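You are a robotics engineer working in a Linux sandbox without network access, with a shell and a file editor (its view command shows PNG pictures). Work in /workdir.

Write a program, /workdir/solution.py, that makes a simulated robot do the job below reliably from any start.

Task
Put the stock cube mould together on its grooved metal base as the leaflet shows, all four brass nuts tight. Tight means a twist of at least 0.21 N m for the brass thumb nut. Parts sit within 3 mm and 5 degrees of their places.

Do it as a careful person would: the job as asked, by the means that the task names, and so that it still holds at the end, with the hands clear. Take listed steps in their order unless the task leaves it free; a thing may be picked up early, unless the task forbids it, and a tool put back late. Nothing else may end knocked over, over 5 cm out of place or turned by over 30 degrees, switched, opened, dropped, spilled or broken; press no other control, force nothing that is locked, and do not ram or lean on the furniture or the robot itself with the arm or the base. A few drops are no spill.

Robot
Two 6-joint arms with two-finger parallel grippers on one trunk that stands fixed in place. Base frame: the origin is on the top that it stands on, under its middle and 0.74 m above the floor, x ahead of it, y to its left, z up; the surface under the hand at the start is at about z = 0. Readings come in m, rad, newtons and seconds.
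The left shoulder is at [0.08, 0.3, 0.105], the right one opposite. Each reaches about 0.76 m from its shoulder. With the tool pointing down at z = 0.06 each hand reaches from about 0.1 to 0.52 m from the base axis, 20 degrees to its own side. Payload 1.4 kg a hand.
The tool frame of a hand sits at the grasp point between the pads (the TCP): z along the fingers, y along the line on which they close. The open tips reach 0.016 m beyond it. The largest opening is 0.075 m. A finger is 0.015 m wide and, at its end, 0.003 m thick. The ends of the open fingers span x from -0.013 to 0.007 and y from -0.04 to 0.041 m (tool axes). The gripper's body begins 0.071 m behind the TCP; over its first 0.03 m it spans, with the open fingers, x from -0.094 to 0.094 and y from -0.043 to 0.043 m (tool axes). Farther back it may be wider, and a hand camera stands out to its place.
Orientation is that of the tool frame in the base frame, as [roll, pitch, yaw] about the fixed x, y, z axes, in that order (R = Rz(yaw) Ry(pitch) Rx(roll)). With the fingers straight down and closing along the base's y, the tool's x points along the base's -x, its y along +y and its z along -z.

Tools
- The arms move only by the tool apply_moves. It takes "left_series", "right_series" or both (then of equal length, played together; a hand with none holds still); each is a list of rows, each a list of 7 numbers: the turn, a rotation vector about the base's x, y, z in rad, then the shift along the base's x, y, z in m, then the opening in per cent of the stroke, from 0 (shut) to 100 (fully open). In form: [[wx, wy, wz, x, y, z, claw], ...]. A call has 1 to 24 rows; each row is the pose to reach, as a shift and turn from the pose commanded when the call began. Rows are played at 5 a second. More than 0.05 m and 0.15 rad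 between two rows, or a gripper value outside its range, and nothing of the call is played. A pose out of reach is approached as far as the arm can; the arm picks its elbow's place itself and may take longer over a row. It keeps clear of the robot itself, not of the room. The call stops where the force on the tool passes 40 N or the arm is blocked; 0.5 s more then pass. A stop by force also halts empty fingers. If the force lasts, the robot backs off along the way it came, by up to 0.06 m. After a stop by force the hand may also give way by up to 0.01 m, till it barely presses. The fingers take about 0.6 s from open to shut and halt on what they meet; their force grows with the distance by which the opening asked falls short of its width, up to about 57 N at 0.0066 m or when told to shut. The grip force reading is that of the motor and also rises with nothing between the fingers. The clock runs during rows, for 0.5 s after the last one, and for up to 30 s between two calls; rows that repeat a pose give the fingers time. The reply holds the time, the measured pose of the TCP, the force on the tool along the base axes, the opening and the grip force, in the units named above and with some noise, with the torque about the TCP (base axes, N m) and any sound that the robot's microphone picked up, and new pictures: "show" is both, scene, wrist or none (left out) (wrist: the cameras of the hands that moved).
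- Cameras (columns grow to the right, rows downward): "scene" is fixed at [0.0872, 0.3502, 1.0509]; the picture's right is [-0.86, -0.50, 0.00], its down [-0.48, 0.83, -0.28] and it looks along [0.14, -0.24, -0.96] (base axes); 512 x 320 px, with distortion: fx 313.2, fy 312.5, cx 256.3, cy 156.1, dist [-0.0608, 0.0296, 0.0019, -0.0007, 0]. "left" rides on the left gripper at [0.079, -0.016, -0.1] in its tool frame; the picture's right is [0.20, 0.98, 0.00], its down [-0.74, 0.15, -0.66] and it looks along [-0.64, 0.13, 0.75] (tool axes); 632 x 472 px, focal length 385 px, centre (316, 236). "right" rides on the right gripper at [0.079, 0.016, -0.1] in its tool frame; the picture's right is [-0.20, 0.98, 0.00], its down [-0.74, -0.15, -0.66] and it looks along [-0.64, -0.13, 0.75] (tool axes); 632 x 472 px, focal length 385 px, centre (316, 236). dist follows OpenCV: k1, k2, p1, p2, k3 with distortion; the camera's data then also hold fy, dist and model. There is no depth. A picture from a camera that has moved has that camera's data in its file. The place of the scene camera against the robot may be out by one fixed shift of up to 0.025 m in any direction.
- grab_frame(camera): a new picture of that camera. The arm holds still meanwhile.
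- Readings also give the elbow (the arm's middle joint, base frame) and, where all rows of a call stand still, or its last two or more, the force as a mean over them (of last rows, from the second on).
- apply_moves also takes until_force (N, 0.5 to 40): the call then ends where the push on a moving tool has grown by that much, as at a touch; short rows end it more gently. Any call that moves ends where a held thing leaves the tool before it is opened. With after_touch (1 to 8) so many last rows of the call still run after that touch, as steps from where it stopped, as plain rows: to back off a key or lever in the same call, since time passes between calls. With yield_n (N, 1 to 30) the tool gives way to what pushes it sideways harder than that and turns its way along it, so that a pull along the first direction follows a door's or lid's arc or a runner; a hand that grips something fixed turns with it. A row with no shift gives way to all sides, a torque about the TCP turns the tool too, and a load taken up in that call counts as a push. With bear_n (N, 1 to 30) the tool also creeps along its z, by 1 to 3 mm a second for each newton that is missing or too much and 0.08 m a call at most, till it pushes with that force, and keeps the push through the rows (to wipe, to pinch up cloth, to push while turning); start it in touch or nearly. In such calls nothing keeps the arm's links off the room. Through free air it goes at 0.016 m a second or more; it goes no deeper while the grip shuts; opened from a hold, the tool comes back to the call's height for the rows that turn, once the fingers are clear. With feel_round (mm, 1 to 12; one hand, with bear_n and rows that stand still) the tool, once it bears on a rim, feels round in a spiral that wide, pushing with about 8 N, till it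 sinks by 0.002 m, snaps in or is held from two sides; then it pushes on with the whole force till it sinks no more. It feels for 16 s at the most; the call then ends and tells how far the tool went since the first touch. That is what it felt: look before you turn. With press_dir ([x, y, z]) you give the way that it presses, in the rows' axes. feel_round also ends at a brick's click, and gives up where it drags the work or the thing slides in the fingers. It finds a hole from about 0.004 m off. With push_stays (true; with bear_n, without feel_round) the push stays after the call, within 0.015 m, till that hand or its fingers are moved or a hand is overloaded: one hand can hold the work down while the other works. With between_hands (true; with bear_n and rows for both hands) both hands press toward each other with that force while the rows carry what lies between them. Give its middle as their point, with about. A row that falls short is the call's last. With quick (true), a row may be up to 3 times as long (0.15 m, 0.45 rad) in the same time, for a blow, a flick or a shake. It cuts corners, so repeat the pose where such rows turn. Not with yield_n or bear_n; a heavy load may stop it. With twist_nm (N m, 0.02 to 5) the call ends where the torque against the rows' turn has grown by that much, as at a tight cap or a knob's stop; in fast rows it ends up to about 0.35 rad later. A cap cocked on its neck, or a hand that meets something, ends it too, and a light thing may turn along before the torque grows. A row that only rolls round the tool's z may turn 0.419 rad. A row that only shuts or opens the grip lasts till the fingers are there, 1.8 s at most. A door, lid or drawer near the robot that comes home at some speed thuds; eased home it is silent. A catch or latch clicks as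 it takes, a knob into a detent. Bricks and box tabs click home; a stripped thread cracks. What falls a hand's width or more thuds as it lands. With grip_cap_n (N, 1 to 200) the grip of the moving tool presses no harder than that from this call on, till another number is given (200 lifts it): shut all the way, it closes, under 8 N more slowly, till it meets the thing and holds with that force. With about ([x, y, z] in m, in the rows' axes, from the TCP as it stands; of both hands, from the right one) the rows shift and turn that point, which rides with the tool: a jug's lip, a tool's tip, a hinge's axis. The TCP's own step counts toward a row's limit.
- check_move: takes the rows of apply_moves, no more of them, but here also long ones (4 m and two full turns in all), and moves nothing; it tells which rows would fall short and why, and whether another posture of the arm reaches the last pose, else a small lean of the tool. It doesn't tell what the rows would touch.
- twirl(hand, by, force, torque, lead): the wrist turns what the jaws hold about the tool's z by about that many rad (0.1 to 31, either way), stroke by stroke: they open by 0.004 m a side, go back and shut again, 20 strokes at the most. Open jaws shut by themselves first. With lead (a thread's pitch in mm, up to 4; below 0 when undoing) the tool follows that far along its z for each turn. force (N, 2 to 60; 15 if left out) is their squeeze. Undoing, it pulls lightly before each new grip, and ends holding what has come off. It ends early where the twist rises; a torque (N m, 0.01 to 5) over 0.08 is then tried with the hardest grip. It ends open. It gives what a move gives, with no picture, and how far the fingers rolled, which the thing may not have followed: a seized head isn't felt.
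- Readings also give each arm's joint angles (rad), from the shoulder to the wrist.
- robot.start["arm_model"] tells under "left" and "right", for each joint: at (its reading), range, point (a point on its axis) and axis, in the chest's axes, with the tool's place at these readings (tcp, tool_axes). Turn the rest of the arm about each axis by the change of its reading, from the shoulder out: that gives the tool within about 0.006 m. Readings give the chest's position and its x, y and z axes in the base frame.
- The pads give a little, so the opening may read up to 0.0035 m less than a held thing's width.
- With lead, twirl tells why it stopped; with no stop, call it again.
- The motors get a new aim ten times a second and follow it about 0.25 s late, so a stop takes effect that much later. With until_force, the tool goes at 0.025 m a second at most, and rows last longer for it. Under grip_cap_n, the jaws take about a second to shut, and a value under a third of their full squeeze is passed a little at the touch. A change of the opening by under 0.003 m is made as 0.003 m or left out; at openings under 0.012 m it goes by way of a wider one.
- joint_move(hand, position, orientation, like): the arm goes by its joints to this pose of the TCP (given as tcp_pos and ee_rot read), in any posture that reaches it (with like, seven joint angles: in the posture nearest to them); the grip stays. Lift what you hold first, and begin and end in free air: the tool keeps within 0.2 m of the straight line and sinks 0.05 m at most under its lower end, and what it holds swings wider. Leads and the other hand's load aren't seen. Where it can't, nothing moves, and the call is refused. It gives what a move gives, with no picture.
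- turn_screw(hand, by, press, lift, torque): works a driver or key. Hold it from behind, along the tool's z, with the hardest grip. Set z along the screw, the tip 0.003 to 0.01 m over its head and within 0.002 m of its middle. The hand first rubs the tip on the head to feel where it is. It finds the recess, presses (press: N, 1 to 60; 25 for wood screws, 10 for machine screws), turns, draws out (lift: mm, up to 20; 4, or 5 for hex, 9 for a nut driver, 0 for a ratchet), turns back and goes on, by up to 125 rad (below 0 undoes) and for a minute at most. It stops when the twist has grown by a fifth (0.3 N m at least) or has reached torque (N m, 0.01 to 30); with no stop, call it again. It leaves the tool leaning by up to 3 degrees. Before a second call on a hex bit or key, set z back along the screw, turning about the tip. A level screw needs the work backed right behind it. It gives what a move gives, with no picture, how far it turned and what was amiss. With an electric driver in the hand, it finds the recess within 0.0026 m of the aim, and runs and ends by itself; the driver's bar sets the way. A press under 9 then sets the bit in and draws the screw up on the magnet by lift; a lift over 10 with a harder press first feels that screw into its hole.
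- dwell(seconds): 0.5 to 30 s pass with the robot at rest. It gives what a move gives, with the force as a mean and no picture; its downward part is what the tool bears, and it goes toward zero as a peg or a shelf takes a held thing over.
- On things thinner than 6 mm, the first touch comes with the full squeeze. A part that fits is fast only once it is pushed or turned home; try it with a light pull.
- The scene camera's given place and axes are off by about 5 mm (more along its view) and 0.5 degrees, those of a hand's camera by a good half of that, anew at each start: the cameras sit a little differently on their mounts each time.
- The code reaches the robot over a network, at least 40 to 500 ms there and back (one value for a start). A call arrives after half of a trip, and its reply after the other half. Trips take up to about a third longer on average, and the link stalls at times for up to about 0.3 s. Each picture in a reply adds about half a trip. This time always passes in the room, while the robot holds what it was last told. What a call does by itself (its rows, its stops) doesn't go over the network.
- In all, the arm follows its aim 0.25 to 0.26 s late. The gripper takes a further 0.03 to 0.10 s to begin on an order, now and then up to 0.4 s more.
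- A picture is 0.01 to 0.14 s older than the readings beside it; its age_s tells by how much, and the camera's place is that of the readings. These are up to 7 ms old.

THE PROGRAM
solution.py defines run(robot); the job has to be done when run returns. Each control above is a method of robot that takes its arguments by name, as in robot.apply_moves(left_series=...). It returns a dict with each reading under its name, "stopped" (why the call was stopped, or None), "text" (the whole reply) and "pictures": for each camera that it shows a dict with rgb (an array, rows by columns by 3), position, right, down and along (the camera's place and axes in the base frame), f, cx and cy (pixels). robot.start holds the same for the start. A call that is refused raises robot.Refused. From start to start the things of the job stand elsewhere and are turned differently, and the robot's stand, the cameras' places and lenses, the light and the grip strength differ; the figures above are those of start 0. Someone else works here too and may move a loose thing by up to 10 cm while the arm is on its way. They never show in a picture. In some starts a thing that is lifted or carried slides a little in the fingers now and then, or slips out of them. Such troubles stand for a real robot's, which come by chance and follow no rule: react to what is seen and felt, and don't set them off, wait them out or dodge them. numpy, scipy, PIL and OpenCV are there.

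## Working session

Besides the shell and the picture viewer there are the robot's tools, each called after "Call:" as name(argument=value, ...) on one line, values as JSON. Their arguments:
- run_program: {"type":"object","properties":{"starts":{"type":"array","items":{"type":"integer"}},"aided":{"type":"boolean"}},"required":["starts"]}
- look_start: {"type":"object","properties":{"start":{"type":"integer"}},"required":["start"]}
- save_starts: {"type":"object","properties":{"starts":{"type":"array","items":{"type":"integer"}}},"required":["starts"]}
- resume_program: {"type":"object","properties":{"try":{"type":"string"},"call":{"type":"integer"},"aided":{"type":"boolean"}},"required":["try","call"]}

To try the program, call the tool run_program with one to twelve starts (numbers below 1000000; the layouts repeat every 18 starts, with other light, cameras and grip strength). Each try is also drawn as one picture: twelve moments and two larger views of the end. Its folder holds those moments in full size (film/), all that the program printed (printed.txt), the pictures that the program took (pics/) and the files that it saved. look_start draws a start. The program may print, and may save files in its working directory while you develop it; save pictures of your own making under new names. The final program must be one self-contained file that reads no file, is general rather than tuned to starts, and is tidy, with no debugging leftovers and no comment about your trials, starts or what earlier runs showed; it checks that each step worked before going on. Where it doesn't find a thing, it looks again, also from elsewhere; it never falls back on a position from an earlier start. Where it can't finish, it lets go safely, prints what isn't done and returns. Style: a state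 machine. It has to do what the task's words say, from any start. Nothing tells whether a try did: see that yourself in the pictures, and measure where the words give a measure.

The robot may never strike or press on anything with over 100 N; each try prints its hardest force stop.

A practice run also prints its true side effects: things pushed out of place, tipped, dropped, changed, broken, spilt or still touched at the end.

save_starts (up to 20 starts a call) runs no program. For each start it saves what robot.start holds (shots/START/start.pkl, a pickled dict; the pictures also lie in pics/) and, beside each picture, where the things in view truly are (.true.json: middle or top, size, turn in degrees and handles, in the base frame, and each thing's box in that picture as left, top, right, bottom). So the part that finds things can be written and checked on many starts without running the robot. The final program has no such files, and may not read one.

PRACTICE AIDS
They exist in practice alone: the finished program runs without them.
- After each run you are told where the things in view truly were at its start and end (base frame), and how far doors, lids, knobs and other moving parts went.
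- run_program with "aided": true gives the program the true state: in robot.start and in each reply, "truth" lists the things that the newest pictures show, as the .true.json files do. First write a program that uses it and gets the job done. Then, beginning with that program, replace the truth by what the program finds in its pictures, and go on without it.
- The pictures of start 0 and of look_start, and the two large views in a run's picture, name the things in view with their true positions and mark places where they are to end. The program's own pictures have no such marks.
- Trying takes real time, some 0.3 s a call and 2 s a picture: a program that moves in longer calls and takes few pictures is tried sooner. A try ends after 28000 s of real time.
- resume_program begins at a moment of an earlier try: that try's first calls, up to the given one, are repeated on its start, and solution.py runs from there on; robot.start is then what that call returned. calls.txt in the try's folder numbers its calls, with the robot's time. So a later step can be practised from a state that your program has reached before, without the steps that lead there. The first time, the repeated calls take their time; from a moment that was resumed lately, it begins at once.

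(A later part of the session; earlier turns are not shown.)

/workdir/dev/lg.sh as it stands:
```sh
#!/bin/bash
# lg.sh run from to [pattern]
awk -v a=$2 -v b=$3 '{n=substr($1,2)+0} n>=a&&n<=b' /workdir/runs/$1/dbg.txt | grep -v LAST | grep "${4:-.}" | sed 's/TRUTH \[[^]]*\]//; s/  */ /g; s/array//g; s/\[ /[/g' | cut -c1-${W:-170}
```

```bash
cd /workdir; dev/lg.sh 035_start417 474 545 | grep -v "POOR\|obs" | sed 's/ F \[[^]]*\]//; s/ T \[[^]]*\]//; s/  */ /g; s/yaw [-0-9.]* //' | cut -c1-130 | head -64
```

```text
[474] open 0 -> 0.023 50.9
[474] STATE carry 1099s
[475] go [0.8 -2. 1.8 -0.2 -2.3 2.4]
[476] rel [-174.8 52.3 -16.2 3.1 3.8 -1176.5] inbase [-7.7 175.2 44. ] tilt 0 [0.037, 0.05]
[477] travel left [-0.4 2.1 -0.4 15. 14.5 2.5]
[478] rel [-0. -2.6 61.2 -16.6 -12.9 -3.9] inbase [-62.4 0.6 121. ] tilt 2 [0.113, 0.129]
[478] STATE fit 1111s
[479] go [0.7 -0.3 5.4 -8.2 -7.6 -3.3]
[480] rel [-1.6 0.1 23.4 8.7 7.1 1.2] inbase [-59.2 2.2 84. ] tilt 0 [0.077, 0.09]
[481] settle 1 [-0.2 -0.3 -1.1 6.7 1.2 -5.2]
[482] rel [-0.2 0.4 30.8 -5.9 -1.3 4.2] inbase [-59.4 0.2 91. ] tilt 1 [0.084, 0.097]
[483] go [-0.4 -0.3 1.9 2.1 -0.4 -0.8]
[484] step [-0.2 0.2 -5.1 1.9 2.4 0.7] inbase [-59.5 -0.8 84. ] tilt 1 [0.077, 0.091] 
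[485] rel [0.6 -0.2 24.1 -2.1 -3.3 -0.8] inbase [-59.5 -0.8 84. ] tilt 1 [0.077, 0.091]
[486] trace [-2.1 1.3 -4.3 7. 9.1 -0.1] inbase [-60.6 -1.6 84. ] tilt 1 [0.078, 0.091] 
[487] step [-0.2 -0.2 -5.1 3.5 1.3 0.8] inbase [-59.4 0.2 86. ] tilt 1 [0.079, 0.092] 
[488] rel [-0.4 0.2 25.7 -1.5 4.3 -1.7] inbase [-59.4 0.2 86. ] tilt 1 [0.079, 0.092]
[489] trace [-3.1 0.7 -4.8 5.1 11.7 -0.5] inbase [-59.9 -3.7 86. ] tilt 1 [0.079, 0.093] 
[490] step [-1.1 -0.2 -5.1 5.2 4.2 -4.7] inbase [-59.4 0.2 88. ] tilt 1 [0.082, 0.094] 
[491] rel [0.2 -0.2 28. -4.8 -2. 2.3] inbase [-59.4 0.2 88. ] tilt 1 [0.082, 0.094]
[492] trace [-3.5 -0.7 -4.4 0. 8.9 -3.9] inbase [-58. -5. 89.] tilt 1 [0.082, 0.096] 
[493] step [-2.1 0.9 -6.5 7.1 9.9 -0.1] inbase [-60.6 -1.6 91. ] tilt 1 [0.084, 0.098] 
[494] rel [1.6 -1.4 31.1 -8.6 -8.1 -0.3] inbase [-60.6 -1.6 91. ] tilt 1 [0.084, 0.098]
[495] rel [1.5 -1.5 31.1 -8.6 -7.8 -0.5] inbase [-60.6 -1.6 91. ] tilt 1 [0.084, 0.098]
[496] go [-0.4 0.9 -9.2 14.7 10.8 -1.5]
[497] rel [3.8 -1.1 39.7 -15.2 -9.2 1.2] inbase [-59.9 -3.7 100. ] tilt 1 [0.093, 0.107]
[498] settle 1 [-0.4 -0.1 0.8 -11.2 -9.1 -0.1]
[499] rel [3.3 -0.1 28.9 11.7 7.7 -0.6] inbase [-59.9 -3.7 89. ] tilt 1 [0.082, 0.096]
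[500] go [-1.4 1.5 -0.1 2.2 0.6 -0.3]
[502] settle 2 [0.1 -1.3 0.7 3.2 1.1 -1.2]
[503] step [-0.7 -0. -5.2 7.3 4.2 -0.8] inbase [-59.9 -3.7 85. ] tilt 1 [0.078, 0.091] 
[504] rel [3.8 -0.3 25. -8. -4.4 0.1] inbase [-59.9 -3.7 85. ] tilt 1 [0.078, 0.091]
[505] trace [-1.4 1.1 -3. 6.7 5.9 5.5] inbase [-61.8 -2.5 85. ] tilt 1 [0.078, 0.092] 
[506] step [-1.5 1. -5.4 11.1 9.3 1.3] inbase [-61.9 -3.5 85. ] tilt 1 [0.078, 0.092] 
[507] rel [4. -2.2 25.5 -11.3 -8.4 -2.9] inbase [-61.9 -3.5 85. ] tilt 1 [0.078, 0.092]
[508] trace [-3.7 1.7 -2.9 6.6 11.2 -0.2] inbase [-61.4 -7.6 85. ] tilt 1 [0.079, 0.092] 
[509] step [-2.6 1.5 -4.6 8.2 8. -1.6] inbase [-60.1 -5.7 85. ] tilt 1 [0.079, 0.092] 
[510] rel [5.9 -1.3 25.1 -6.8 3.1 1.7] inbase [-60.1 -5.7 85. ] tilt 1 [0.079, 0.092]
[511] trace [-1.7 -4.1 -5.7 -3.1 5.5 -3.6] inbase [-55.2 -6.3 88. ] tilt 0 [0.081, 0.094] 
[512] step [-0.3 -1.3 -5.4 3.3 7. -2.5] inbase [-57.9 -4. 89. ] tilt 0 [0.082, 0.095] 
[513] rel [3.8 1.3 28.7 -5.1 -4.5 2.1] inbase [-57.9 -4. 89. ] tilt 0 [0.082, 0.095]
[514] rel [3.8 1.3 28.7 -5. -4.4 2.2] inbase [-57.9 -4. 89. ] tilt 0 [0.082, 0.095]
[515] go [-0.8 0.7 -4.3 5.7 2.2 2.3]
[516] rel [-3.3 -1. 33.5 -4.9 -0.4 -3.1] inbase [-60. 3.3 93. ] tilt 0 [0.087, 0.099]
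[518] settle 2 [-0.1 0.4 1.6 -6.7 -10. 2.5]
[519] rel [-4.3 -0.7 28.6 7.7 8.2 -3.8] inbase [-59.9 4.3 89. ] tilt 1 [0.082, 0.096]
[520] go [-1.5 -0.6 2. -2.7 1.9 -3.8]
[521] settle 1 [-0.8 -0.6 -0.5 -2.3 1.8 -2.4]
[522] step [-1.1 0.2 -4.7 10.4 10.8 -2.2] inbase [-60.2 2.3 84. ] tilt 1 [0.077, 0.091] 
[523] rel [-2.4 -0.6 24.3 -11.3 -10.7 1.8] inbase [-60.2 2.3 84. ] tilt 1 [0.077, 0.091]
[524] trace [-0.4 -0.9 -2.3 0.6 5.4 2.7] inbase [-58.2 2.1 84. ] tilt 0 [0.078, 0.09] 
[525] step [-1.4 0.5 -3.3 9.4 5.6 -1.6] inbase [-60.2 2.3 83. ] tilt 1 [0.077, 0.09] 
[526] rel [-2.3 -1.1 23.4 -10.8 -4.3 2. ] inbase [-60.2 2.3 83. ] tilt 1 [0.077, 0.09]
[527] trace [-2.3 -0.7 -1. -0.6 6.6 -0.4] inbase [-58.3 1.1 81. ] tilt 0 [0.075, 0.087] 
[528] step [-2.3 0.3 -2.7 5.4 7.7 -2.3] inbase [-60.3 1.4 79. ] tilt 1 [0.073, 0.086] 
[529] step [-2.2 0.3 0.2 2.2 4.2 -2. ] inbase [-59.3 1.2 76. ] tilt 0 [0.07, 0.082] 
[530] step [-2.4 0.4 -0.7 4.8 5.4 -2.1] inbase [-60.3 1.4 71. ] tilt 0 [0.064, 0.077] 
[531] rel [-1.2 -0.8 11.1 -5.7 -4.8 1.2] inbase [-60.3 1.4 71. ] tilt 0 [0.064, 0.077]
[532] step [-1.6 0.3 -3.1 6.2 5.5 -1. ] inbase [-59.3 1.2 71. ] tilt 1 [0.064, 0.077] 
[533] step [-1.7 0.7 -0.5 6.3 4.9 -0.8] inbase [-60.3 1.4 67. ] tilt 1 [0.06, 0.073] 
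[534] step [-1.6 0.5 -4.1 5.6 4.1 -0.9] inbase [-60.3 1.4 67. ] tilt 1 [0.06, 0.073] 
[535] rel [-1.2 -0.9 6.7 -6. -3.8 1.4] inbase [-60.3 1.4 67. ] tilt 1 [0.06, 0.073]
[536] trace [-2.6 -1.4 2.2 -2.4 7.9 -1.3] inbase [-58.3 1.1 61. ] tilt 1 [0.054, 0.067] 
[537] step [-2.3 -0.6 -1.1 -2.4 7.2 -1.2] inbase [-59.3 1.2 61. ] tilt 1 [0.054, 0.067] 
```

```bash
cd /workdir && ls && ls dev && wc -l solution.py src/*.py && cat dev/src_034/*.py | diff - solution.py && echo same; diff -ru dev/src_034 src | head -500
```

```text
dev
pics
runs
shots
solution.py
src
start0
__pycache__
a.png
af.py
arm_028_start220.pkl
arm_028_start222.pkl
arm_028_start223.pkl
arm_028_start226.pkl
arm_028_start232.pkl
arm_028_start233.pkl
arm_031_start314.pkl
arm_031_start316.pkl
b.png
bar.pkl
bar.png
bar1.py
bar2.py
bar3.py
base.pkl
base.png
bench.py
build.py
coll.pkl
core.py
crack.pkl
crack.png
db.py
dbg.py
drop.py
drops.py
dv.py
ed.py
es.py
ex.py
exp.py
ext.py
f1.py
fitarm.py
geo.py
h_left.png
h_scene.png
hole.py
hs.py
ins.py
kin.py
lay.py
lead.py
lg.sh
lid.pkl
lid.png
lid.py
lid2.py
lid3.py
lid4.py
lid5.py
lid6.py
lid7.py
lrack.pkl
lrack.png
m0.png
m1.png
meet.py
mk.sh
mkbench.py
mont.py
montage.py
ms.py
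n13.py
nf.py
pb.py
pd.py
pf.py
pg.py
ph.py
pl.py
pq.py
pr.py
pr2.py
pr3.py
pr4.py
pr5.py
pr6.py
pr7.py
pr8.py
probe.py
probe2.py
probes_48213623.pkl
probes_48806254.pkl
prof.py
rc.py
reach.py
rec.py
rh.py
rp.py
sets.pkl
sh.py
sl.py
sl2.py
smoke.py
src_020
src_022
src_025
src_026
src_028
src_031
src_032
src_034
sv.py
sv2.py
t1.py
t2.py
t3.py
t4.py
t5.py
t6.py
t7.py
t8.py
t9.py
tr.py
truths.py
tw.py
u1.py
u2.py
u3.py
u4.py
u5.py
u6.py
u7.py
un.py
unused.py
v1.py
v2.py
vis.py
w1.py
w10.py
w2.py
w3.py
w4.py
w5.py
w6.py
w7.py
w8.py
w9.py
  2578 solution.py
   128 src/00_head.py
   254 src/10_shapes.py
   125 src/20_picture.py
   358 src/30_belief.py
   395 src/40_arm.py
   116 src/50_table.py
   118 src/55_hunt.py
   254 src/60_plan.py
   431 src/70_bench.py
   145 src/74_fit.py
    78 src/76_screw.py
   193 src/80_job.py
  5173 total
same
diff -ru dev/src_034/00_head.py src/00_head.py
--- dev/src_034/00_head.py	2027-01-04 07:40:40.192085714 +0000
+++ src/00_head.py	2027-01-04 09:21:45.966644021 +0000
@@ -25,6 +25,10 @@
     """An arm can't get to a pose."""
 
 
+class Misfit(Setback):
+    """A held part doesn't go into its place."""
+
+
 class Lost(Setback):
     """A part isn't where it was thought to be."""
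 
diff -ru dev/src_034/10_shapes.py src/10_shapes.py
--- dev/src_034/10_shapes.py	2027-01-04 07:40:40.192115004 +0000
+++ src/10_shapes.py	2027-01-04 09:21:45.969119883 +0000
@@ -72,10 +72,10 @@
             end = sign * half_length
             self.edge((end, y - half_width, z), (end, y + half_width, z), EZ, weight=2 * weight)
 
-    def ring(self, x, y, z, radius, count, rim=True, face=EZ, weight=1.0):
+    def ring(self, x, y, z, radius, count, rim=True, face=EZ, funnel=0.0, weight=1.0):
         angle = np.arange(count) * 2 * np.pi / count
         out = np.c_[np.cos(angle), np.sin(angle), 0 * angle]
-        faces = np.tile(face, (count, 1))
+        faces = np.cos(funnel) * face - np.sin(funnel) * out
         rows = np.c_[(x, y, z) + radius * out, np.cross(EZ, out), faces, out if rim else faces, np.full(count, weight)]
         self.edges = np.vstack([self.edges, rows])
 
@@ -182,11 +182,13 @@
 
 def bar_shape():
     shape = Shape((0.19, 0.024, 0.012), WOOD, 0.003)
-    shape.box((-0.095, -0.012, 0), (0.095, 0.012, 0.0118))
+    shape.box((-0.0949, -0.0119, 0), (0.0949, 0.0119, 0.0118))
+    shape.solids[0, 1, 2] = under_chamfer = 0.0108
     shape.edges[np.abs(shape.edges[:, 0]) > 0.0945, 12] *= 1.5
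     shape.echoes = [0.006 * k * EX for k in range(-10, 11) if k]
     for x in (-STUD_Y, STUD_Y):
-        shape.ring(x, 0, 0.012, 0.0055, 14, rim=False)
+        shape.ring(x, 0, 0.012, 0.0062, 14, rim=False, weight=0.5)
+        shape.ring(x, 0, under_chamfer, 0.005, 14, rim=False, funnel=np.pi / 4)
     return shape
 
 
diff -ru dev/src_034/60_plan.py src/60_plan.py
--- dev/src_034/60_plan.py	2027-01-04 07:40:40.192052204 +0000
+++ src/60_plan.py	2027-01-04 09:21:45.970059413 +0000
@@ -32,10 +32,11 @@
     return [grip for yaw in (0, np.pi) for grip in grips(face @ flat(yaw=yaw), (place,), height, height + 0.013, -12 * place, 1.5)]
 
 
+# A bar is best held short of its middle, where the camera sees the hole at its near end.
 GRIPS = {"long slat": grips(flat(z=0.020), (0, -0.03, 0.03, -0.06, 0.06), 0.005, 0.018),
          "cross slat": grips(flat(z=0.019), (-0.003, -0.033, 0.027), 0.005, 0.016, tilt_cost=1.2, advance=0.0115),
          "lid": grips(flat(z=0.016), (0,), 0.0155, 0.034) + grips(flat(z=0.016, yaw=np.pi / 2), (0,), 0.047, 0.064, 1.0),
-         "bar": grips(flat(z=0.004), (0, -0.025, 0.025, -0.05, 0.05), 0.024, 0.040),
+         "bar": grips(flat(-0.03, 0, 0.004), (0, -0.02, 0.03, 0.055, 0.08), 0.024, 0.040),
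          "nut": grips(flat(z=0.005), (0,), 0.027, 0.042)}
 SIDE_GRIPS = {"long slat": side_grips("long slat", 0.06, 0.0045), "cross slat": side_grips("cross slat", 0.052, 0.0045),
               "lid": [], "bar": side_grips("bar", 0.06, 0.016), "nut": []}
diff -ru dev/src_034/70_bench.py src/70_bench.py
--- dev/src_034/70_bench.py	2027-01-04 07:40:40.192215354 +0000
+++ src/70_bench.py	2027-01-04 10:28:11.351101558 +0000
@@ -179,7 +179,7 @@
         before, results = self.belief.save(), []
         for shift in (np.zeros(3), *part.shape.echoes):
             part.local = part.local @ flat(*shift)
-            part.loosen(spread(0.002 * (shift != 0), 0))
+            part.loosen(spread(0.002 * (shift != 0), 0) + (part is hand.held) * SLIPPED / 4)
             match = Match.of(self.belief.learn(picture, hand.camera, self.belief.family(part)).values())
             results.append((match.evidence() - 400 * np.linalg.norm(shift), match, self.belief.save() if shift.any() else before))
             self.belief.restore(before)
@@ -395,14 +395,14 @@
         def goal(height=0.0):
             return attitude(part) @ flat(yaw=plan.spin) @ shifted(grip.tool, height * grip.tips[:3, 2])
 
-        def look():
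+        def look(doubtful=part):
             self.watch(hand, part)
+            if doubtful.shape.echoes and plan.meeting is None:
+                self.recount(hand.picture, hand, doubtful)
 
         planned = part.pose()
         self.travel(hand, goal(0.06 if plan.meeting is None else STAND_OFF), grip.opening)
-        look()
-        if part.root().shape.echoes and plan.meeting is None:
-            self.recount(hand.picture, hand, part.root())
+        look(part.root())
         if apart(planned, part.pose()) > 0.03:
             raise Setback(f"the {part.kind} has been moved")
         hand.go(goal(above))
diff -ru dev/src_034/74_fit.py src/74_fit.py
--- dev/src_034/74_fit.py	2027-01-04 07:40:40.192248434 +0000
+++ src/74_fit.py	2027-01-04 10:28:11.351818598 +0000
@@ -24,7 +24,7 @@
         return astray(self.part, self.target)[1]
 
     def strayed(self):
-        return astray(self.part, self.target)[0] > 0.0045 + abs(self.shift)
+        return astray(self.part, self.target)[0] > (0.012 if self.part.kind == "bar" else 0.0045)
 
     def interlocked(self):
         """Whether a cross slat is so deep in the long slats that it could drag them out with it."""
@@ -35,6 +35,8 @@
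 
     def look(self):
         self.bench.watch(self.hand, self.target.parent, may_hide=self.target.parent if self.part.kind == "lid" else None)
+        if self.part.shape.echoes:
+            self.bench.recount(self.hand.picture, self.hand, self.part)
 
     def carry(self):
         """Lifts the part and brings it over its target. The lid hides the base, so that is first seen from two sides."""
@@ -74,7 +76,7 @@
                     self.bench.aim(hand, lambda: self.goal(0.002), self.look, 3, side=0.0006, height=0.001, lean=0.01)
                 return
             drift = np.clip(drift + 0.7 * (inverse(where(self.target)) @ self.part.pose())[1, 3], -0.003, 0.003)
-        raise Setback(f"the {self.part.kind} doesn't go home")
+        raise Misfit(f"the {self.part.kind} doesn't go home")
 
     def slot_in(self, drift):
         """Feels a slat's near end into its slot, draws it up against the slot's end, and lets the rest down."""
diff -ru dev/src_034/80_job.py src/80_job.py
--- dev/src_034/80_job.py	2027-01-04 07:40:40.192175444 +0000
+++ src/80_job.py	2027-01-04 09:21:45.970765244 +0000
@@ -141,7 +141,15 @@
             bench.forget(self.trouble.part)
         for hand in bench.unparked:
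             bench.retreat(hand)
-        return "choose"
+        return "regrip" if isinstance(self.trouble, Misfit) and not self.kind.endswith("slat") else "choose"
+
+    def regrip(self):
+        """Sets down a part that wouldn't go in, to be taken anew: it may have shifted in the fingers unseen."""
+        bench = self.bench
+        if not (plan := bench.held() and bench.planner.aside(bench.held())):
+            return "choose"
+        self.plan, self.fitting = plan, Fitting(bench, plan)
+        return "carry"
 
     def give_up(self):
         """Puts a part that is still held into a rack or onto the table."""
```

```bash
cd /workdir && cat src/00_head.py src/30_belief.py
```

```text
"""Puts the stock cube mould together: long slats, cross slats, lid, clamp bars, thumb nuts.

The arms are soft and their readings are off, so every part is steered by the hand cameras. Edge
models of the parts are fitted to the pictures, and one Kalman filter keeps the poses of all parts
together with the errors of the arms and the cameras. The job itself is the state machine in Job.
"""
import collections
import contextlib
import functools
import itertools

import cv2
import numpy as np
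from scipy.spatial.transform import Rotation

SIDES = ("left", "right")
EX, EY, EZ = np.eye(3)


class Setback(Exception):
    """A step did not work out."""


class OutOfReach(Setback):
    """An arm can't get to a pose."""


class Misfit(Setback):
    """A held part doesn't go into its place."""


class Lost(Setback):
    """A part isn't where it was thought to be."""

    def __init__(self, part):
        super().__init__(f"the {part.kind} isn't where it was")
        self.part = part


# ----------------------------------------------------------------------------------------------
# Poses (4 x 4 matrices) and twists (shift first, then turn)
# ----------------------------------------------------------------------------------------------

def skew(v):
    return np.array([[0, -v[2], v[1]], [v[2], 0, -v[0]], [-v[1], v[0], 0]])


def turn(w):
    angle = np.sqrt(w[0] ** 2 + w[1] ** 2 + w[2] ** 2)
    if angle < 1e-12:
        return np.eye(3)
    k = skew(w) / angle
    return np.eye(3) + np.sin(angle) * k + (1 - np.cos(angle)) * k @ k


def turn_of(R):
    v = 0.5 * np.array([R[2, 1] - R[1, 2], R[0, 2] - R[2, 0], R[1, 0] - R[0, 1]])
    sine, cosine = np.linalg.norm(v), (np.trace(R) - 1) / 2
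    if cosine < -0.9:
        return Rotation.from_matrix(R).as_rotvec()
    return v if sine < 1e-9 else v * np.arctan2(sine, cosine) / sine


def pose(R, p):
    T = np.eye(4)
    T[:3, :3], T[:3, 3] = R, p
    return T


def inverse(T):
    return pose(T[:3, :3].T, -T[:3, :3].T @ T[:3, 3])


def flat(x=0.0, y=0.0, z=0.0, yaw=0.0):
    return pose(turn(EZ * yaw), (x, y, z))


def step(twist):
    return pose(turn(twist[3:]), twist[:3])


def twist_of(T):
    return np.r_[T[:3, 3], turn_of(T[:3, :3])]


def adjoint(T):
    A = np.zeros((6, 6))
    A[:3, :3] = A[3:, 3:] = T[:3, :3]
    A[:3, 3:] = skew(T[:3, 3]) @ T[:3, :3]
    return A


def apply(T, points):
    return np.asarray(points) @ T[:3, :3].T + T[:3, 3]


def shifted(T, shift):
    return pose(T[:3, :3], T[:3, 3] + shift)


def raised(T, height):
    return shifted(T, EZ * height)


def yaw_of(T):
    return np.arctan2(-T[0, 1], T[1, 1])


def wrap(angle, period=2 * np.pi):
    return (angle + period / 2) % period - period / 2


def tool_down(point, yaw=0.0, tilt=0.0):
    """Fingers down with the camera looking along yaw; tilt leans the wrist back toward the camera."""
    return pose(turn(EZ * yaw) @ turn(-EY * tilt) @ np.diag([-1.0, 1.0, -1.0]), point)


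def tilt_of(T):
    return np.arccos(np.clip(T[2, 2], -1, 1))


def apart(A, B):
    return np.linalg.norm(A[:2, 3] - B[:2, 3])


def orthonormal(R):
    u, _, vt = np.linalg.svd(R)
    return u @ vt


# ----------------------------------------------------------------------------------------------
# What the robot believes: a tree of frames whose errors share one Kalman filter
# ----------------------------------------------------------------------------------------------

STATES = 256


def spread(shift, angle):
    """Standard deviations of a pose, from those of its shifts (m) and turns (rad)."""
    return np.r_[np.broadcast_to(shift, 3), np.broadcast_to(angle, 3)]


def lying(shift, yaw):
    return spread((shift, shift, 0.0001), (0.0005, 0.0005, yaw))


class Frame:
    """A camera or a part, placed relative to its parent (None is the base frame)."""

    def __init__(self, belief, kind=None):
        self.belief, self.kind, self.shape = belief, kind, SHAPES.get(kind)
        self.states = belief.enrol(self, 6)
        self.parent = self.local = self.pivot = self.seat = None

    def put(self, parent, local, deviation, pivot=flat()):
        """Places the frame. Its deviations, now and later, count from the pivot, which is a pose in the frame."""
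        self.parent, self.local, self.pivot = parent, local, pivot
        self.belief.reset(self.states, np.zeros(6))
        self.loosen(deviation)

    def loosen(self, deviation):
        twists = adjoint(self.pivot) * deviation
        self.belief.covariance[self.states, self.states] += twists @ twists.T

    def nudge(self, change):
        if self.local is not None:
            self.local = self.local @ step(change)

    def save(self):
        return self.local

    def restore(self, local):
        self.local = local

    def pose(self):
        return self.local if self.parent is None else self.parent.pose() @ self.local

    def sensitivity(self):
        """The twist (base frame) that each of the filter's states gives this frame."""
        twists = np.zeros((6, STATES)) if self.parent is None else self.parent.sensitivity()
        twists[:, self.states] = adjoint(self.pose())
        return twists

    def root(self):
        """The rack or base that a part is in, or else the part itself."""
        return self.parent if isinstance(self.parent, Frame) else self

    def on_table(self):
        """Whether a part is known to rest on the table, right way up."""
        return self.parent is None and self.local is not None and tilt_of(self.local) < 0.1 and self.local[2, 3] < 0.004


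class Match:
    """How well a part's model agreed with a picture."""

    def __init__(self, points=0.0, edges=0.0):
        self.points, self.edges = points, edges

    @staticmethod
    def of(matches):
        points = sum(match.points for match in matches)
        return Match(points, sum(match.points * match.edges for match in matches) / max(points, 1e-6))

    def share(self):
        return self.edges * self.points / (self.points + 8)

    def evidence(self):
        return self.points * (self.edges - 0.45)

    def good(self, share=0.5, points=12):
        return self.points >= points and self.edges >= share


class Belief:
    def __init__(self):
        self.covariance = np.zeros((STATES, STATES))
        self.members, self.parts, self.used = [], [], 0
        self.random = np.random.default_rng(0)

    def enrol(self, member, count):
        self.used += count
        states = slice(self.used - count, self.used)
        self.members.append((member, states))
        return states

    def part(self, kind):
        self.parts.append(Frame(self, kind))
        return self.parts[-1]

    def known(self, *kinds):
        return [part for part in self.parts if part.root().local is not None and (not kinds or part.kind in kinds)]

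    def family(self, part):
        return [other for other in self.parts if other.root() is part.root()]

    def reset(self, states, deviation):
        self.covariance[states, :] = self.covariance[:, states] = 0
        self.covariance[states, states] = np.diag(np.asarray(deviation) ** 2)

    def nudge(self, change):
        for member, states in self.members:
            member.nudge(change[states])

    def doubt(self, frame, other):
        """Standard deviations of a frame's pose (in its own axes) as seen from another frame."""
        twists = adjoint(inverse(frame.pose())) @ (frame.sensitivity() - other.sensitivity())
        return np.sqrt(np.maximum(np.diag(twists @ self.covariance @ twists.T), 0))

    def unhidden(self, points, eye):
        """Which points (base frame) no known part hides from the eye."""
        clear = np.ones(len(points), bool)
        for part in self.known():
            into = inverse(part.pose())
            local, origin = apply(into, points), apply(into, eye)
            ray = local - origin
            low, high = part.shape.solids[:, 0].min(0), part.shape.solids[:, 1].max(0)
            with np.errstate(divide="ignore", invalid="ignore"):
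                one, two = (low - origin) / ray, (high - origin) / ray
            enter = np.minimum(one, two).max(1)
            near = np.flatnonzero(clear & (np.maximum(one, two).min(1) > enter) & (enter < 1))
            clear[near] = ~part.shape.hides(local[near], origin)
        return clear

    def save(self):
        return [member.save() for member, _ in self.members], self.covariance.copy()

    def restore(self, saved):
        for (member, _), mean in zip(self.members, saved[0]):
            member.restore(mean)
        self.covariance = saved[1].copy()

    def settle_on(self, options, attempt, least=0.0):
        """Attempts each option from the present belief. Keeps what came of the best, if its merit is over the least."""
        before = self.save()
        best = (least, before)
        for option in options:
            if (merit := attempt(option)) > best[0]:
                best = (merit, self.save())
            self.restore(before)
        self.restore(best[1])
        return best[0] > least

    def learn(self, picture, camera, parts):
        """Fits the parts to a picture and updates the filter; gives their matches."""
        fit = Fit(self, picture, camera, parts, np.zeros(STATES))
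        guess = fit.search() if fit.reach > 3 else fit.best_of([fit.origin, *fit.swarm(fit.origin)])
        change = fit.gain @ guess
        self.nudge(change)
        fit = Fit(self, picture, camera, parts, -change)
        guess, information, matches = fit.refine(fit.origin, (3, 2, 2, 2))
        self.nudge(fit.gain @ guess - change)
        self.covariance -= fit.gain @ (np.eye(len(guess)) - np.linalg.inv(information)) @ fit.gain.T
        self.covariance = (self.covariance + self.covariance.T) / 2
        return dict(zip(parts, matches))

    def observe(self, picture, camera, parts, need, doubts=(), may_hide=None):
        """Learns from a picture if each group of parts in need agrees with it; gives their matches, or None.

        While they agree poorly, each of the doubts (frames with added deviations) is tried in turn.
        """
        before, best = self.save(), None
        for count, doubt in enumerate(({}, *doubts)):
            self.restore(before)
            for frame, deviation in doubt.items():
                frame.loosen(deviation)
            matches = self.learn(picture, camera, parts)
            groups = [Match.of([matches[part] for part in group]) for group in need]
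            merit = np.mean([match.share() for match in [Match.of(matches.values()), *groups]])
            if best is None or merit > best[0] + 0.025:
                best = (merit, groups, self.save())
            if all(match.good(0.68 if count else 0.8, 0) or match.points < 8 for match in best[1]):
                break
        agreed = all(match.good() or may_hide in group and match.points < 45 for group, match in zip(need, best[1]))
        self.restore(best[2] if agreed else before)
        return best[1] if agreed else None


class Fit:
    """The fit of some parts to one picture.

    Its unknowns are a vector with a standard normal prior, which basis turns into a twist of each
    part relative to the camera, and gain into a change of the filter's states.
    """

    def __init__(self, belief, picture, camera, parts, mean):
        self.belief, self.picture, self.parts = belief, picture, parts
        self.eye = camera.pose()
        own = camera.sensitivity()
        self.world = [part.pose() for part in parts]
        self.seen = [inverse(self.eye) @ T for T in self.world]
        twists = np.vstack([adjoint(inverse(T)) @ (part.sensitivity() - own) for T, part in zip(self.world, parts)])
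        values, vectors = np.linalg.eigh(twists @ belief.covariance @ twists.T)
        values, vectors = np.sqrt(values[values > 1e-11]), vectors[:, values > 1e-11]
        self.basis = (vectors * values).reshape(len(parts), 6, -1)
        self.gain = belief.covariance @ twists.T @ (vectors / values)
        self.offset = (twists @ mean).reshape(-1, 6)
        self.origin = -(vectors / values).T @ self.offset.ravel()
        rows = [part.shape.facing(inverse(M)[:3, 3]) for part, M in zip(parts, self.seen)]
        self.owner = np.concatenate([np.full(len(r), k) for k, r in enumerate(rows)])
        self.rows = np.vstack(rows)
        points, directions = self.placed(np.array(self.world))
        clear = belief.unhidden(points, self.eye[:3, 3])
        points, directions = self.placed(np.array(self.seen))
        pixels, self.normals, length = picture.project(points, directions)
        size = np.array([picture.width, picture.height])
        keep = clear & (points[:, 2] > 0.03) & (length > 0.15) & (np.abs(pixels - size / 2) < size / 2 + 60).all(1)
        self.rows, self.owner, self.normals = self.rows[keep], self.owner[keep], self.normals[keep]
        self.reach, self.stride = 0.0, 1 + len(self.rows) // 350
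        if keep.any():
            slopes = self.slopes(np.array(self.seen), points[keep], self.normals, slice(None))
            self.reach = np.percentile(np.linalg.norm(slopes, axis=1), 80)

    def poses(self, guess):
        return np.array([M @ step(twist) for M, twist in zip(self.seen, self.offset + self.basis @ guess)])

    def placed(self, poses, some=slice(None)):
        T, rows = poses[self.owner[some]], self.rows[some]
        return (np.einsum("nij,nj->ni", T[:, :3, :3], rows[:, :3]) + T[:, :3, 3],
                np.einsum("nij,nj->ni", T[:, :3, :3], rows[:, 3:6]))

    def slopes(self, poses, points, normals, some):
        """How far each unknown moves each edge point across its edge, in pixels."""
        pull = np.c_[normals, -(normals * points[:, :2]).sum(1) / points[:, 2]] * self.picture.focal[0] / points[:, 2:]
        pull = np.einsum("nij,ni->nj", poses[self.owner[some], :3, :3], pull)
        twist = np.c_[pull, np.cross(self.rows[some, :3], pull)]
        return np.einsum("ni,nij->nj", twist, self.basis[self.owner[some]])

    def refine(self, guess, reaches, stride=1):
        """Pulls the model onto the nearest edges; gives the unknowns, their information and the matches."""
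        information, matches = np.eye(len(guess)), [Match() for _ in self.parts]
        for reach in reaches:
            poses = self.poses(guess)
            some = np.arange(0, len(self.rows), stride)
            points, directions = self.placed(poses, some)
            pixels, normals, _ = self.picture.project(points, directions)
            free = self.picture.lookup(self.picture.free, pixels) > 0
            if free.sum() < 6:
                break
            some, points, pixels, normals = some[free], points[free], pixels[free], normals[free]
            offset, clarity = self.picture.snap(pixels, normals, reach)
            slopes = self.slopes(poses, points, normals, some)
            weight = self.rows[some, 12] * clarity ** 2 / (1 + (offset / (0.35 * reach + 0.2)) ** 2) ** 2
            count = np.bincount(self.owner[some], self.rows[some, 12], len(self.parts))
            # The errors along one part's edges go together, so many points count for little more than some.
            weight *= stride / (1.0 + 0.5 * reach) ** 2 / (1 + stride * count[self.owner[some]] / 150)
            information = np.eye(len(guess)) + slopes.T @ (slopes * weight[:, None])
            guess = guess + np.linalg.solve(information, slopes.T @ (weight * offset) - guess)
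            hits = np.bincount(self.owner[some], self.rows[some, 12] * clarity * np.exp(-0.5 * offset ** 2), len(self.parts))
            matches = [Match(stride * n, h / max(n, 1e-6)) for n, h in zip(count, hits)]
        return guess, information, matches

    def swarm(self, centre, count=250):
        """Lets many guesses round one slide onto edges at once, in a linear model; gives the best different ends."""
        poses, some = self.poses(centre), np.arange(0, len(self.rows), self.stride)
        points, directions = self.placed(poses, some)
        pixels, normals, _ = self.picture.project(points, directions)
        free = self.picture.lookup(self.picture.free, pixels) > 0
        if free.sum() < 6:
            return []
        some, reach = some[free], int(np.clip(3.5 * self.reach, 8, 40))
        offsets, clarities = self.picture.nearest(pixels[free], normals[free], reach)
        slopes = self.slopes(poses, points[free], normals[free], some)
        axes = np.linalg.svd(slopes, full_matrices=False)[2][:14]
        slopes, middle, size = slopes @ axes.T, axes @ centre, len(axes)
        products = (slopes[:, :, None] * slopes[:, None]).reshape(len(some), -1)
        scatter = self.belief.random.uniform(0.05, 0.6, (count, 1)) * reach / max(self.reach, 2.5)
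        moves = scatter * self.belief.random.normal(size=(count, size))
        for width in np.geomspace(reach / 2.5, 1.5, 10):
            shifts = moves @ slopes.T
            at = np.arange(len(some)), np.clip(2 * (shifts + reach) + 0.5, 0, 4 * reach).astype(int)
            gaps, clarity = offsets[at] - shifts, clarities[at] * self.rows[some, 12]
            weight = clarity / (1 + (gaps / width) ** 2) ** 2 / width ** 2
            moves += np.linalg.solve(np.eye(size) + (weight @ products).reshape(-1, size, size),
                                     ((weight * gaps) @ slopes - middle - moves)[..., None])[..., 0]
        merit = (clarity * np.exp(-0.4 * gaps ** 2)).sum(1) / self.rows[some, 12].sum() - 0.001 * ((middle + moves) ** 2).sum(1)
        ends = []
        while len(ends) < 3 and merit.max() > 0:
            ends.append(centre + moves[merit.argmax()] @ axes)
            merit[np.abs(shifts - shifts[merit.argmax()]).mean(1) < 0.7] = 0
        return ends

    def best_of(self, starts):
        """Refines each start; gives the end that lies best on the picture's edges."""
        ends = []
        for start in starts:
            guess, _, matches = self.refine(start, (5, 3, 2, 2), self.stride)
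            ends.append((Match.of(matches).share() - 0.002 * guess @ guess, guess))
        return max(ends, key=lambda end: end[0])[1]

    def spots(self):
        """Points on and round the parts that lie on the table, with the colours they should show."""
        owners, points, colours = [], [], []
        for k, part in enumerate(self.parts):
            if part.on_table():
                length, width, height = part.shape.size
                angle = np.arange(24) * np.pi / 12
                ring = np.c_[np.cos(angle), np.sin(angle)]
                if part.kind != "nut":
                    ring /= np.abs(ring).max(1, keepdims=True)
                half = np.array([length, width]) / 2
                spots = np.r_[np.c_[ring * (half - min(0.005, width / 3)), np.full(24, height)],
                              np.c_[ring * (half + 0.008), np.zeros(24)]]
                clear = self.belief.unhidden(apply(self.world[k], spots), self.eye[:3, 3])
                owners += [k] * clear.sum()
                points += list(spots[clear])
                colours += list(np.repeat([part.shape.colour, TABLE], 24)[clear])
        return np.array(owners, int), np.reshape(points, (-1, 3)), np.array(colours, int)

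    def pixels_of(self, guesses, owners, points):
        """The pixels of some points of the parts, for each of many guesses."""
        pixels = np.zeros((len(guesses), len(points), 2))
        for k in np.unique(owners):
            twists = self.offset[k] + guesses @ self.basis[k].T
            moved = points[owners == k] @ Rotation.from_rotvec(twists[:, 3:]).as_matrix().transpose(0, 2, 1) + twists[:, None, :3]
            pixels[:, owners == k] = self.picture.pixels(apply(self.seen[k], moved))
        return pixels

    def search(self):
        """Tries many guesses from the prior, then refines the most promising ones."""
        picture, random = self.picture, self.belief.random
        count = np.bincount(self.owner)[self.owner]
        chance = self.rows[:, 12] / np.sqrt(count)
        some = random.choice(len(self.rows), min(200, len(self.rows)), False, chance / chance.sum())
        angles, spots = np.arctan2(self.normals[some, 1], self.normals[some, 0]), self.spots()

        def colour_merit(guesses):
            if not len(spots[0]):
                return np.zeros(len(guesses))
            shares = picture.lookup(picture.colours(), self.pixels_of(guesses, *spots[:2])).astype(float)
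            right = np.take_along_axis(shares, spots[2][None, :, None], 2)[..., 0]
            return right.sum(1) / (shares.sum((1, 2)) + 3)

        def merit(guesses, width):
            pixels = self.pixels_of(guesses, self.owner[some], self.rows[some, :3])
            free = picture.lookup(picture.free, pixels)
            hits = picture.hits(picture.edge_maps(), pixels, angles, width) * free
            return hits.sum(1) / (free.sum(1) + 12) + 0.6 * colour_merit(guesses) - 0.002 * (guesses ** 2).sum(1)

        guesses = random.normal(size=(800, len(self.origin))) * random.uniform(0.2, 1.5, (800, 1))
        for width, scatter in ((max(4.0, self.reach / 3), 0.35), (max(3.0, self.reach / 6), 0.15)):
            best = guesses[np.argsort(-merit(guesses, width))[:30]]
            guesses = np.r_[best, np.repeat(best, 16, 0) + random.normal(size=(480, len(self.origin))) * scatter]
        starts = np.r_[guesses[np.argsort(-merit(guesses, 3.0))[[0, 1, 3, 8, 20, 50]]], [self.origin]]
        ends = np.array([self.refine(guess, (10, 7, 5, 3, 3), self.stride)[0] for guess in starts])
        ends = ends[np.argsort(-merit(ends, 1.5))]
        return self.best_of([*ends[:2], *self.swarm(ends[0])])
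```

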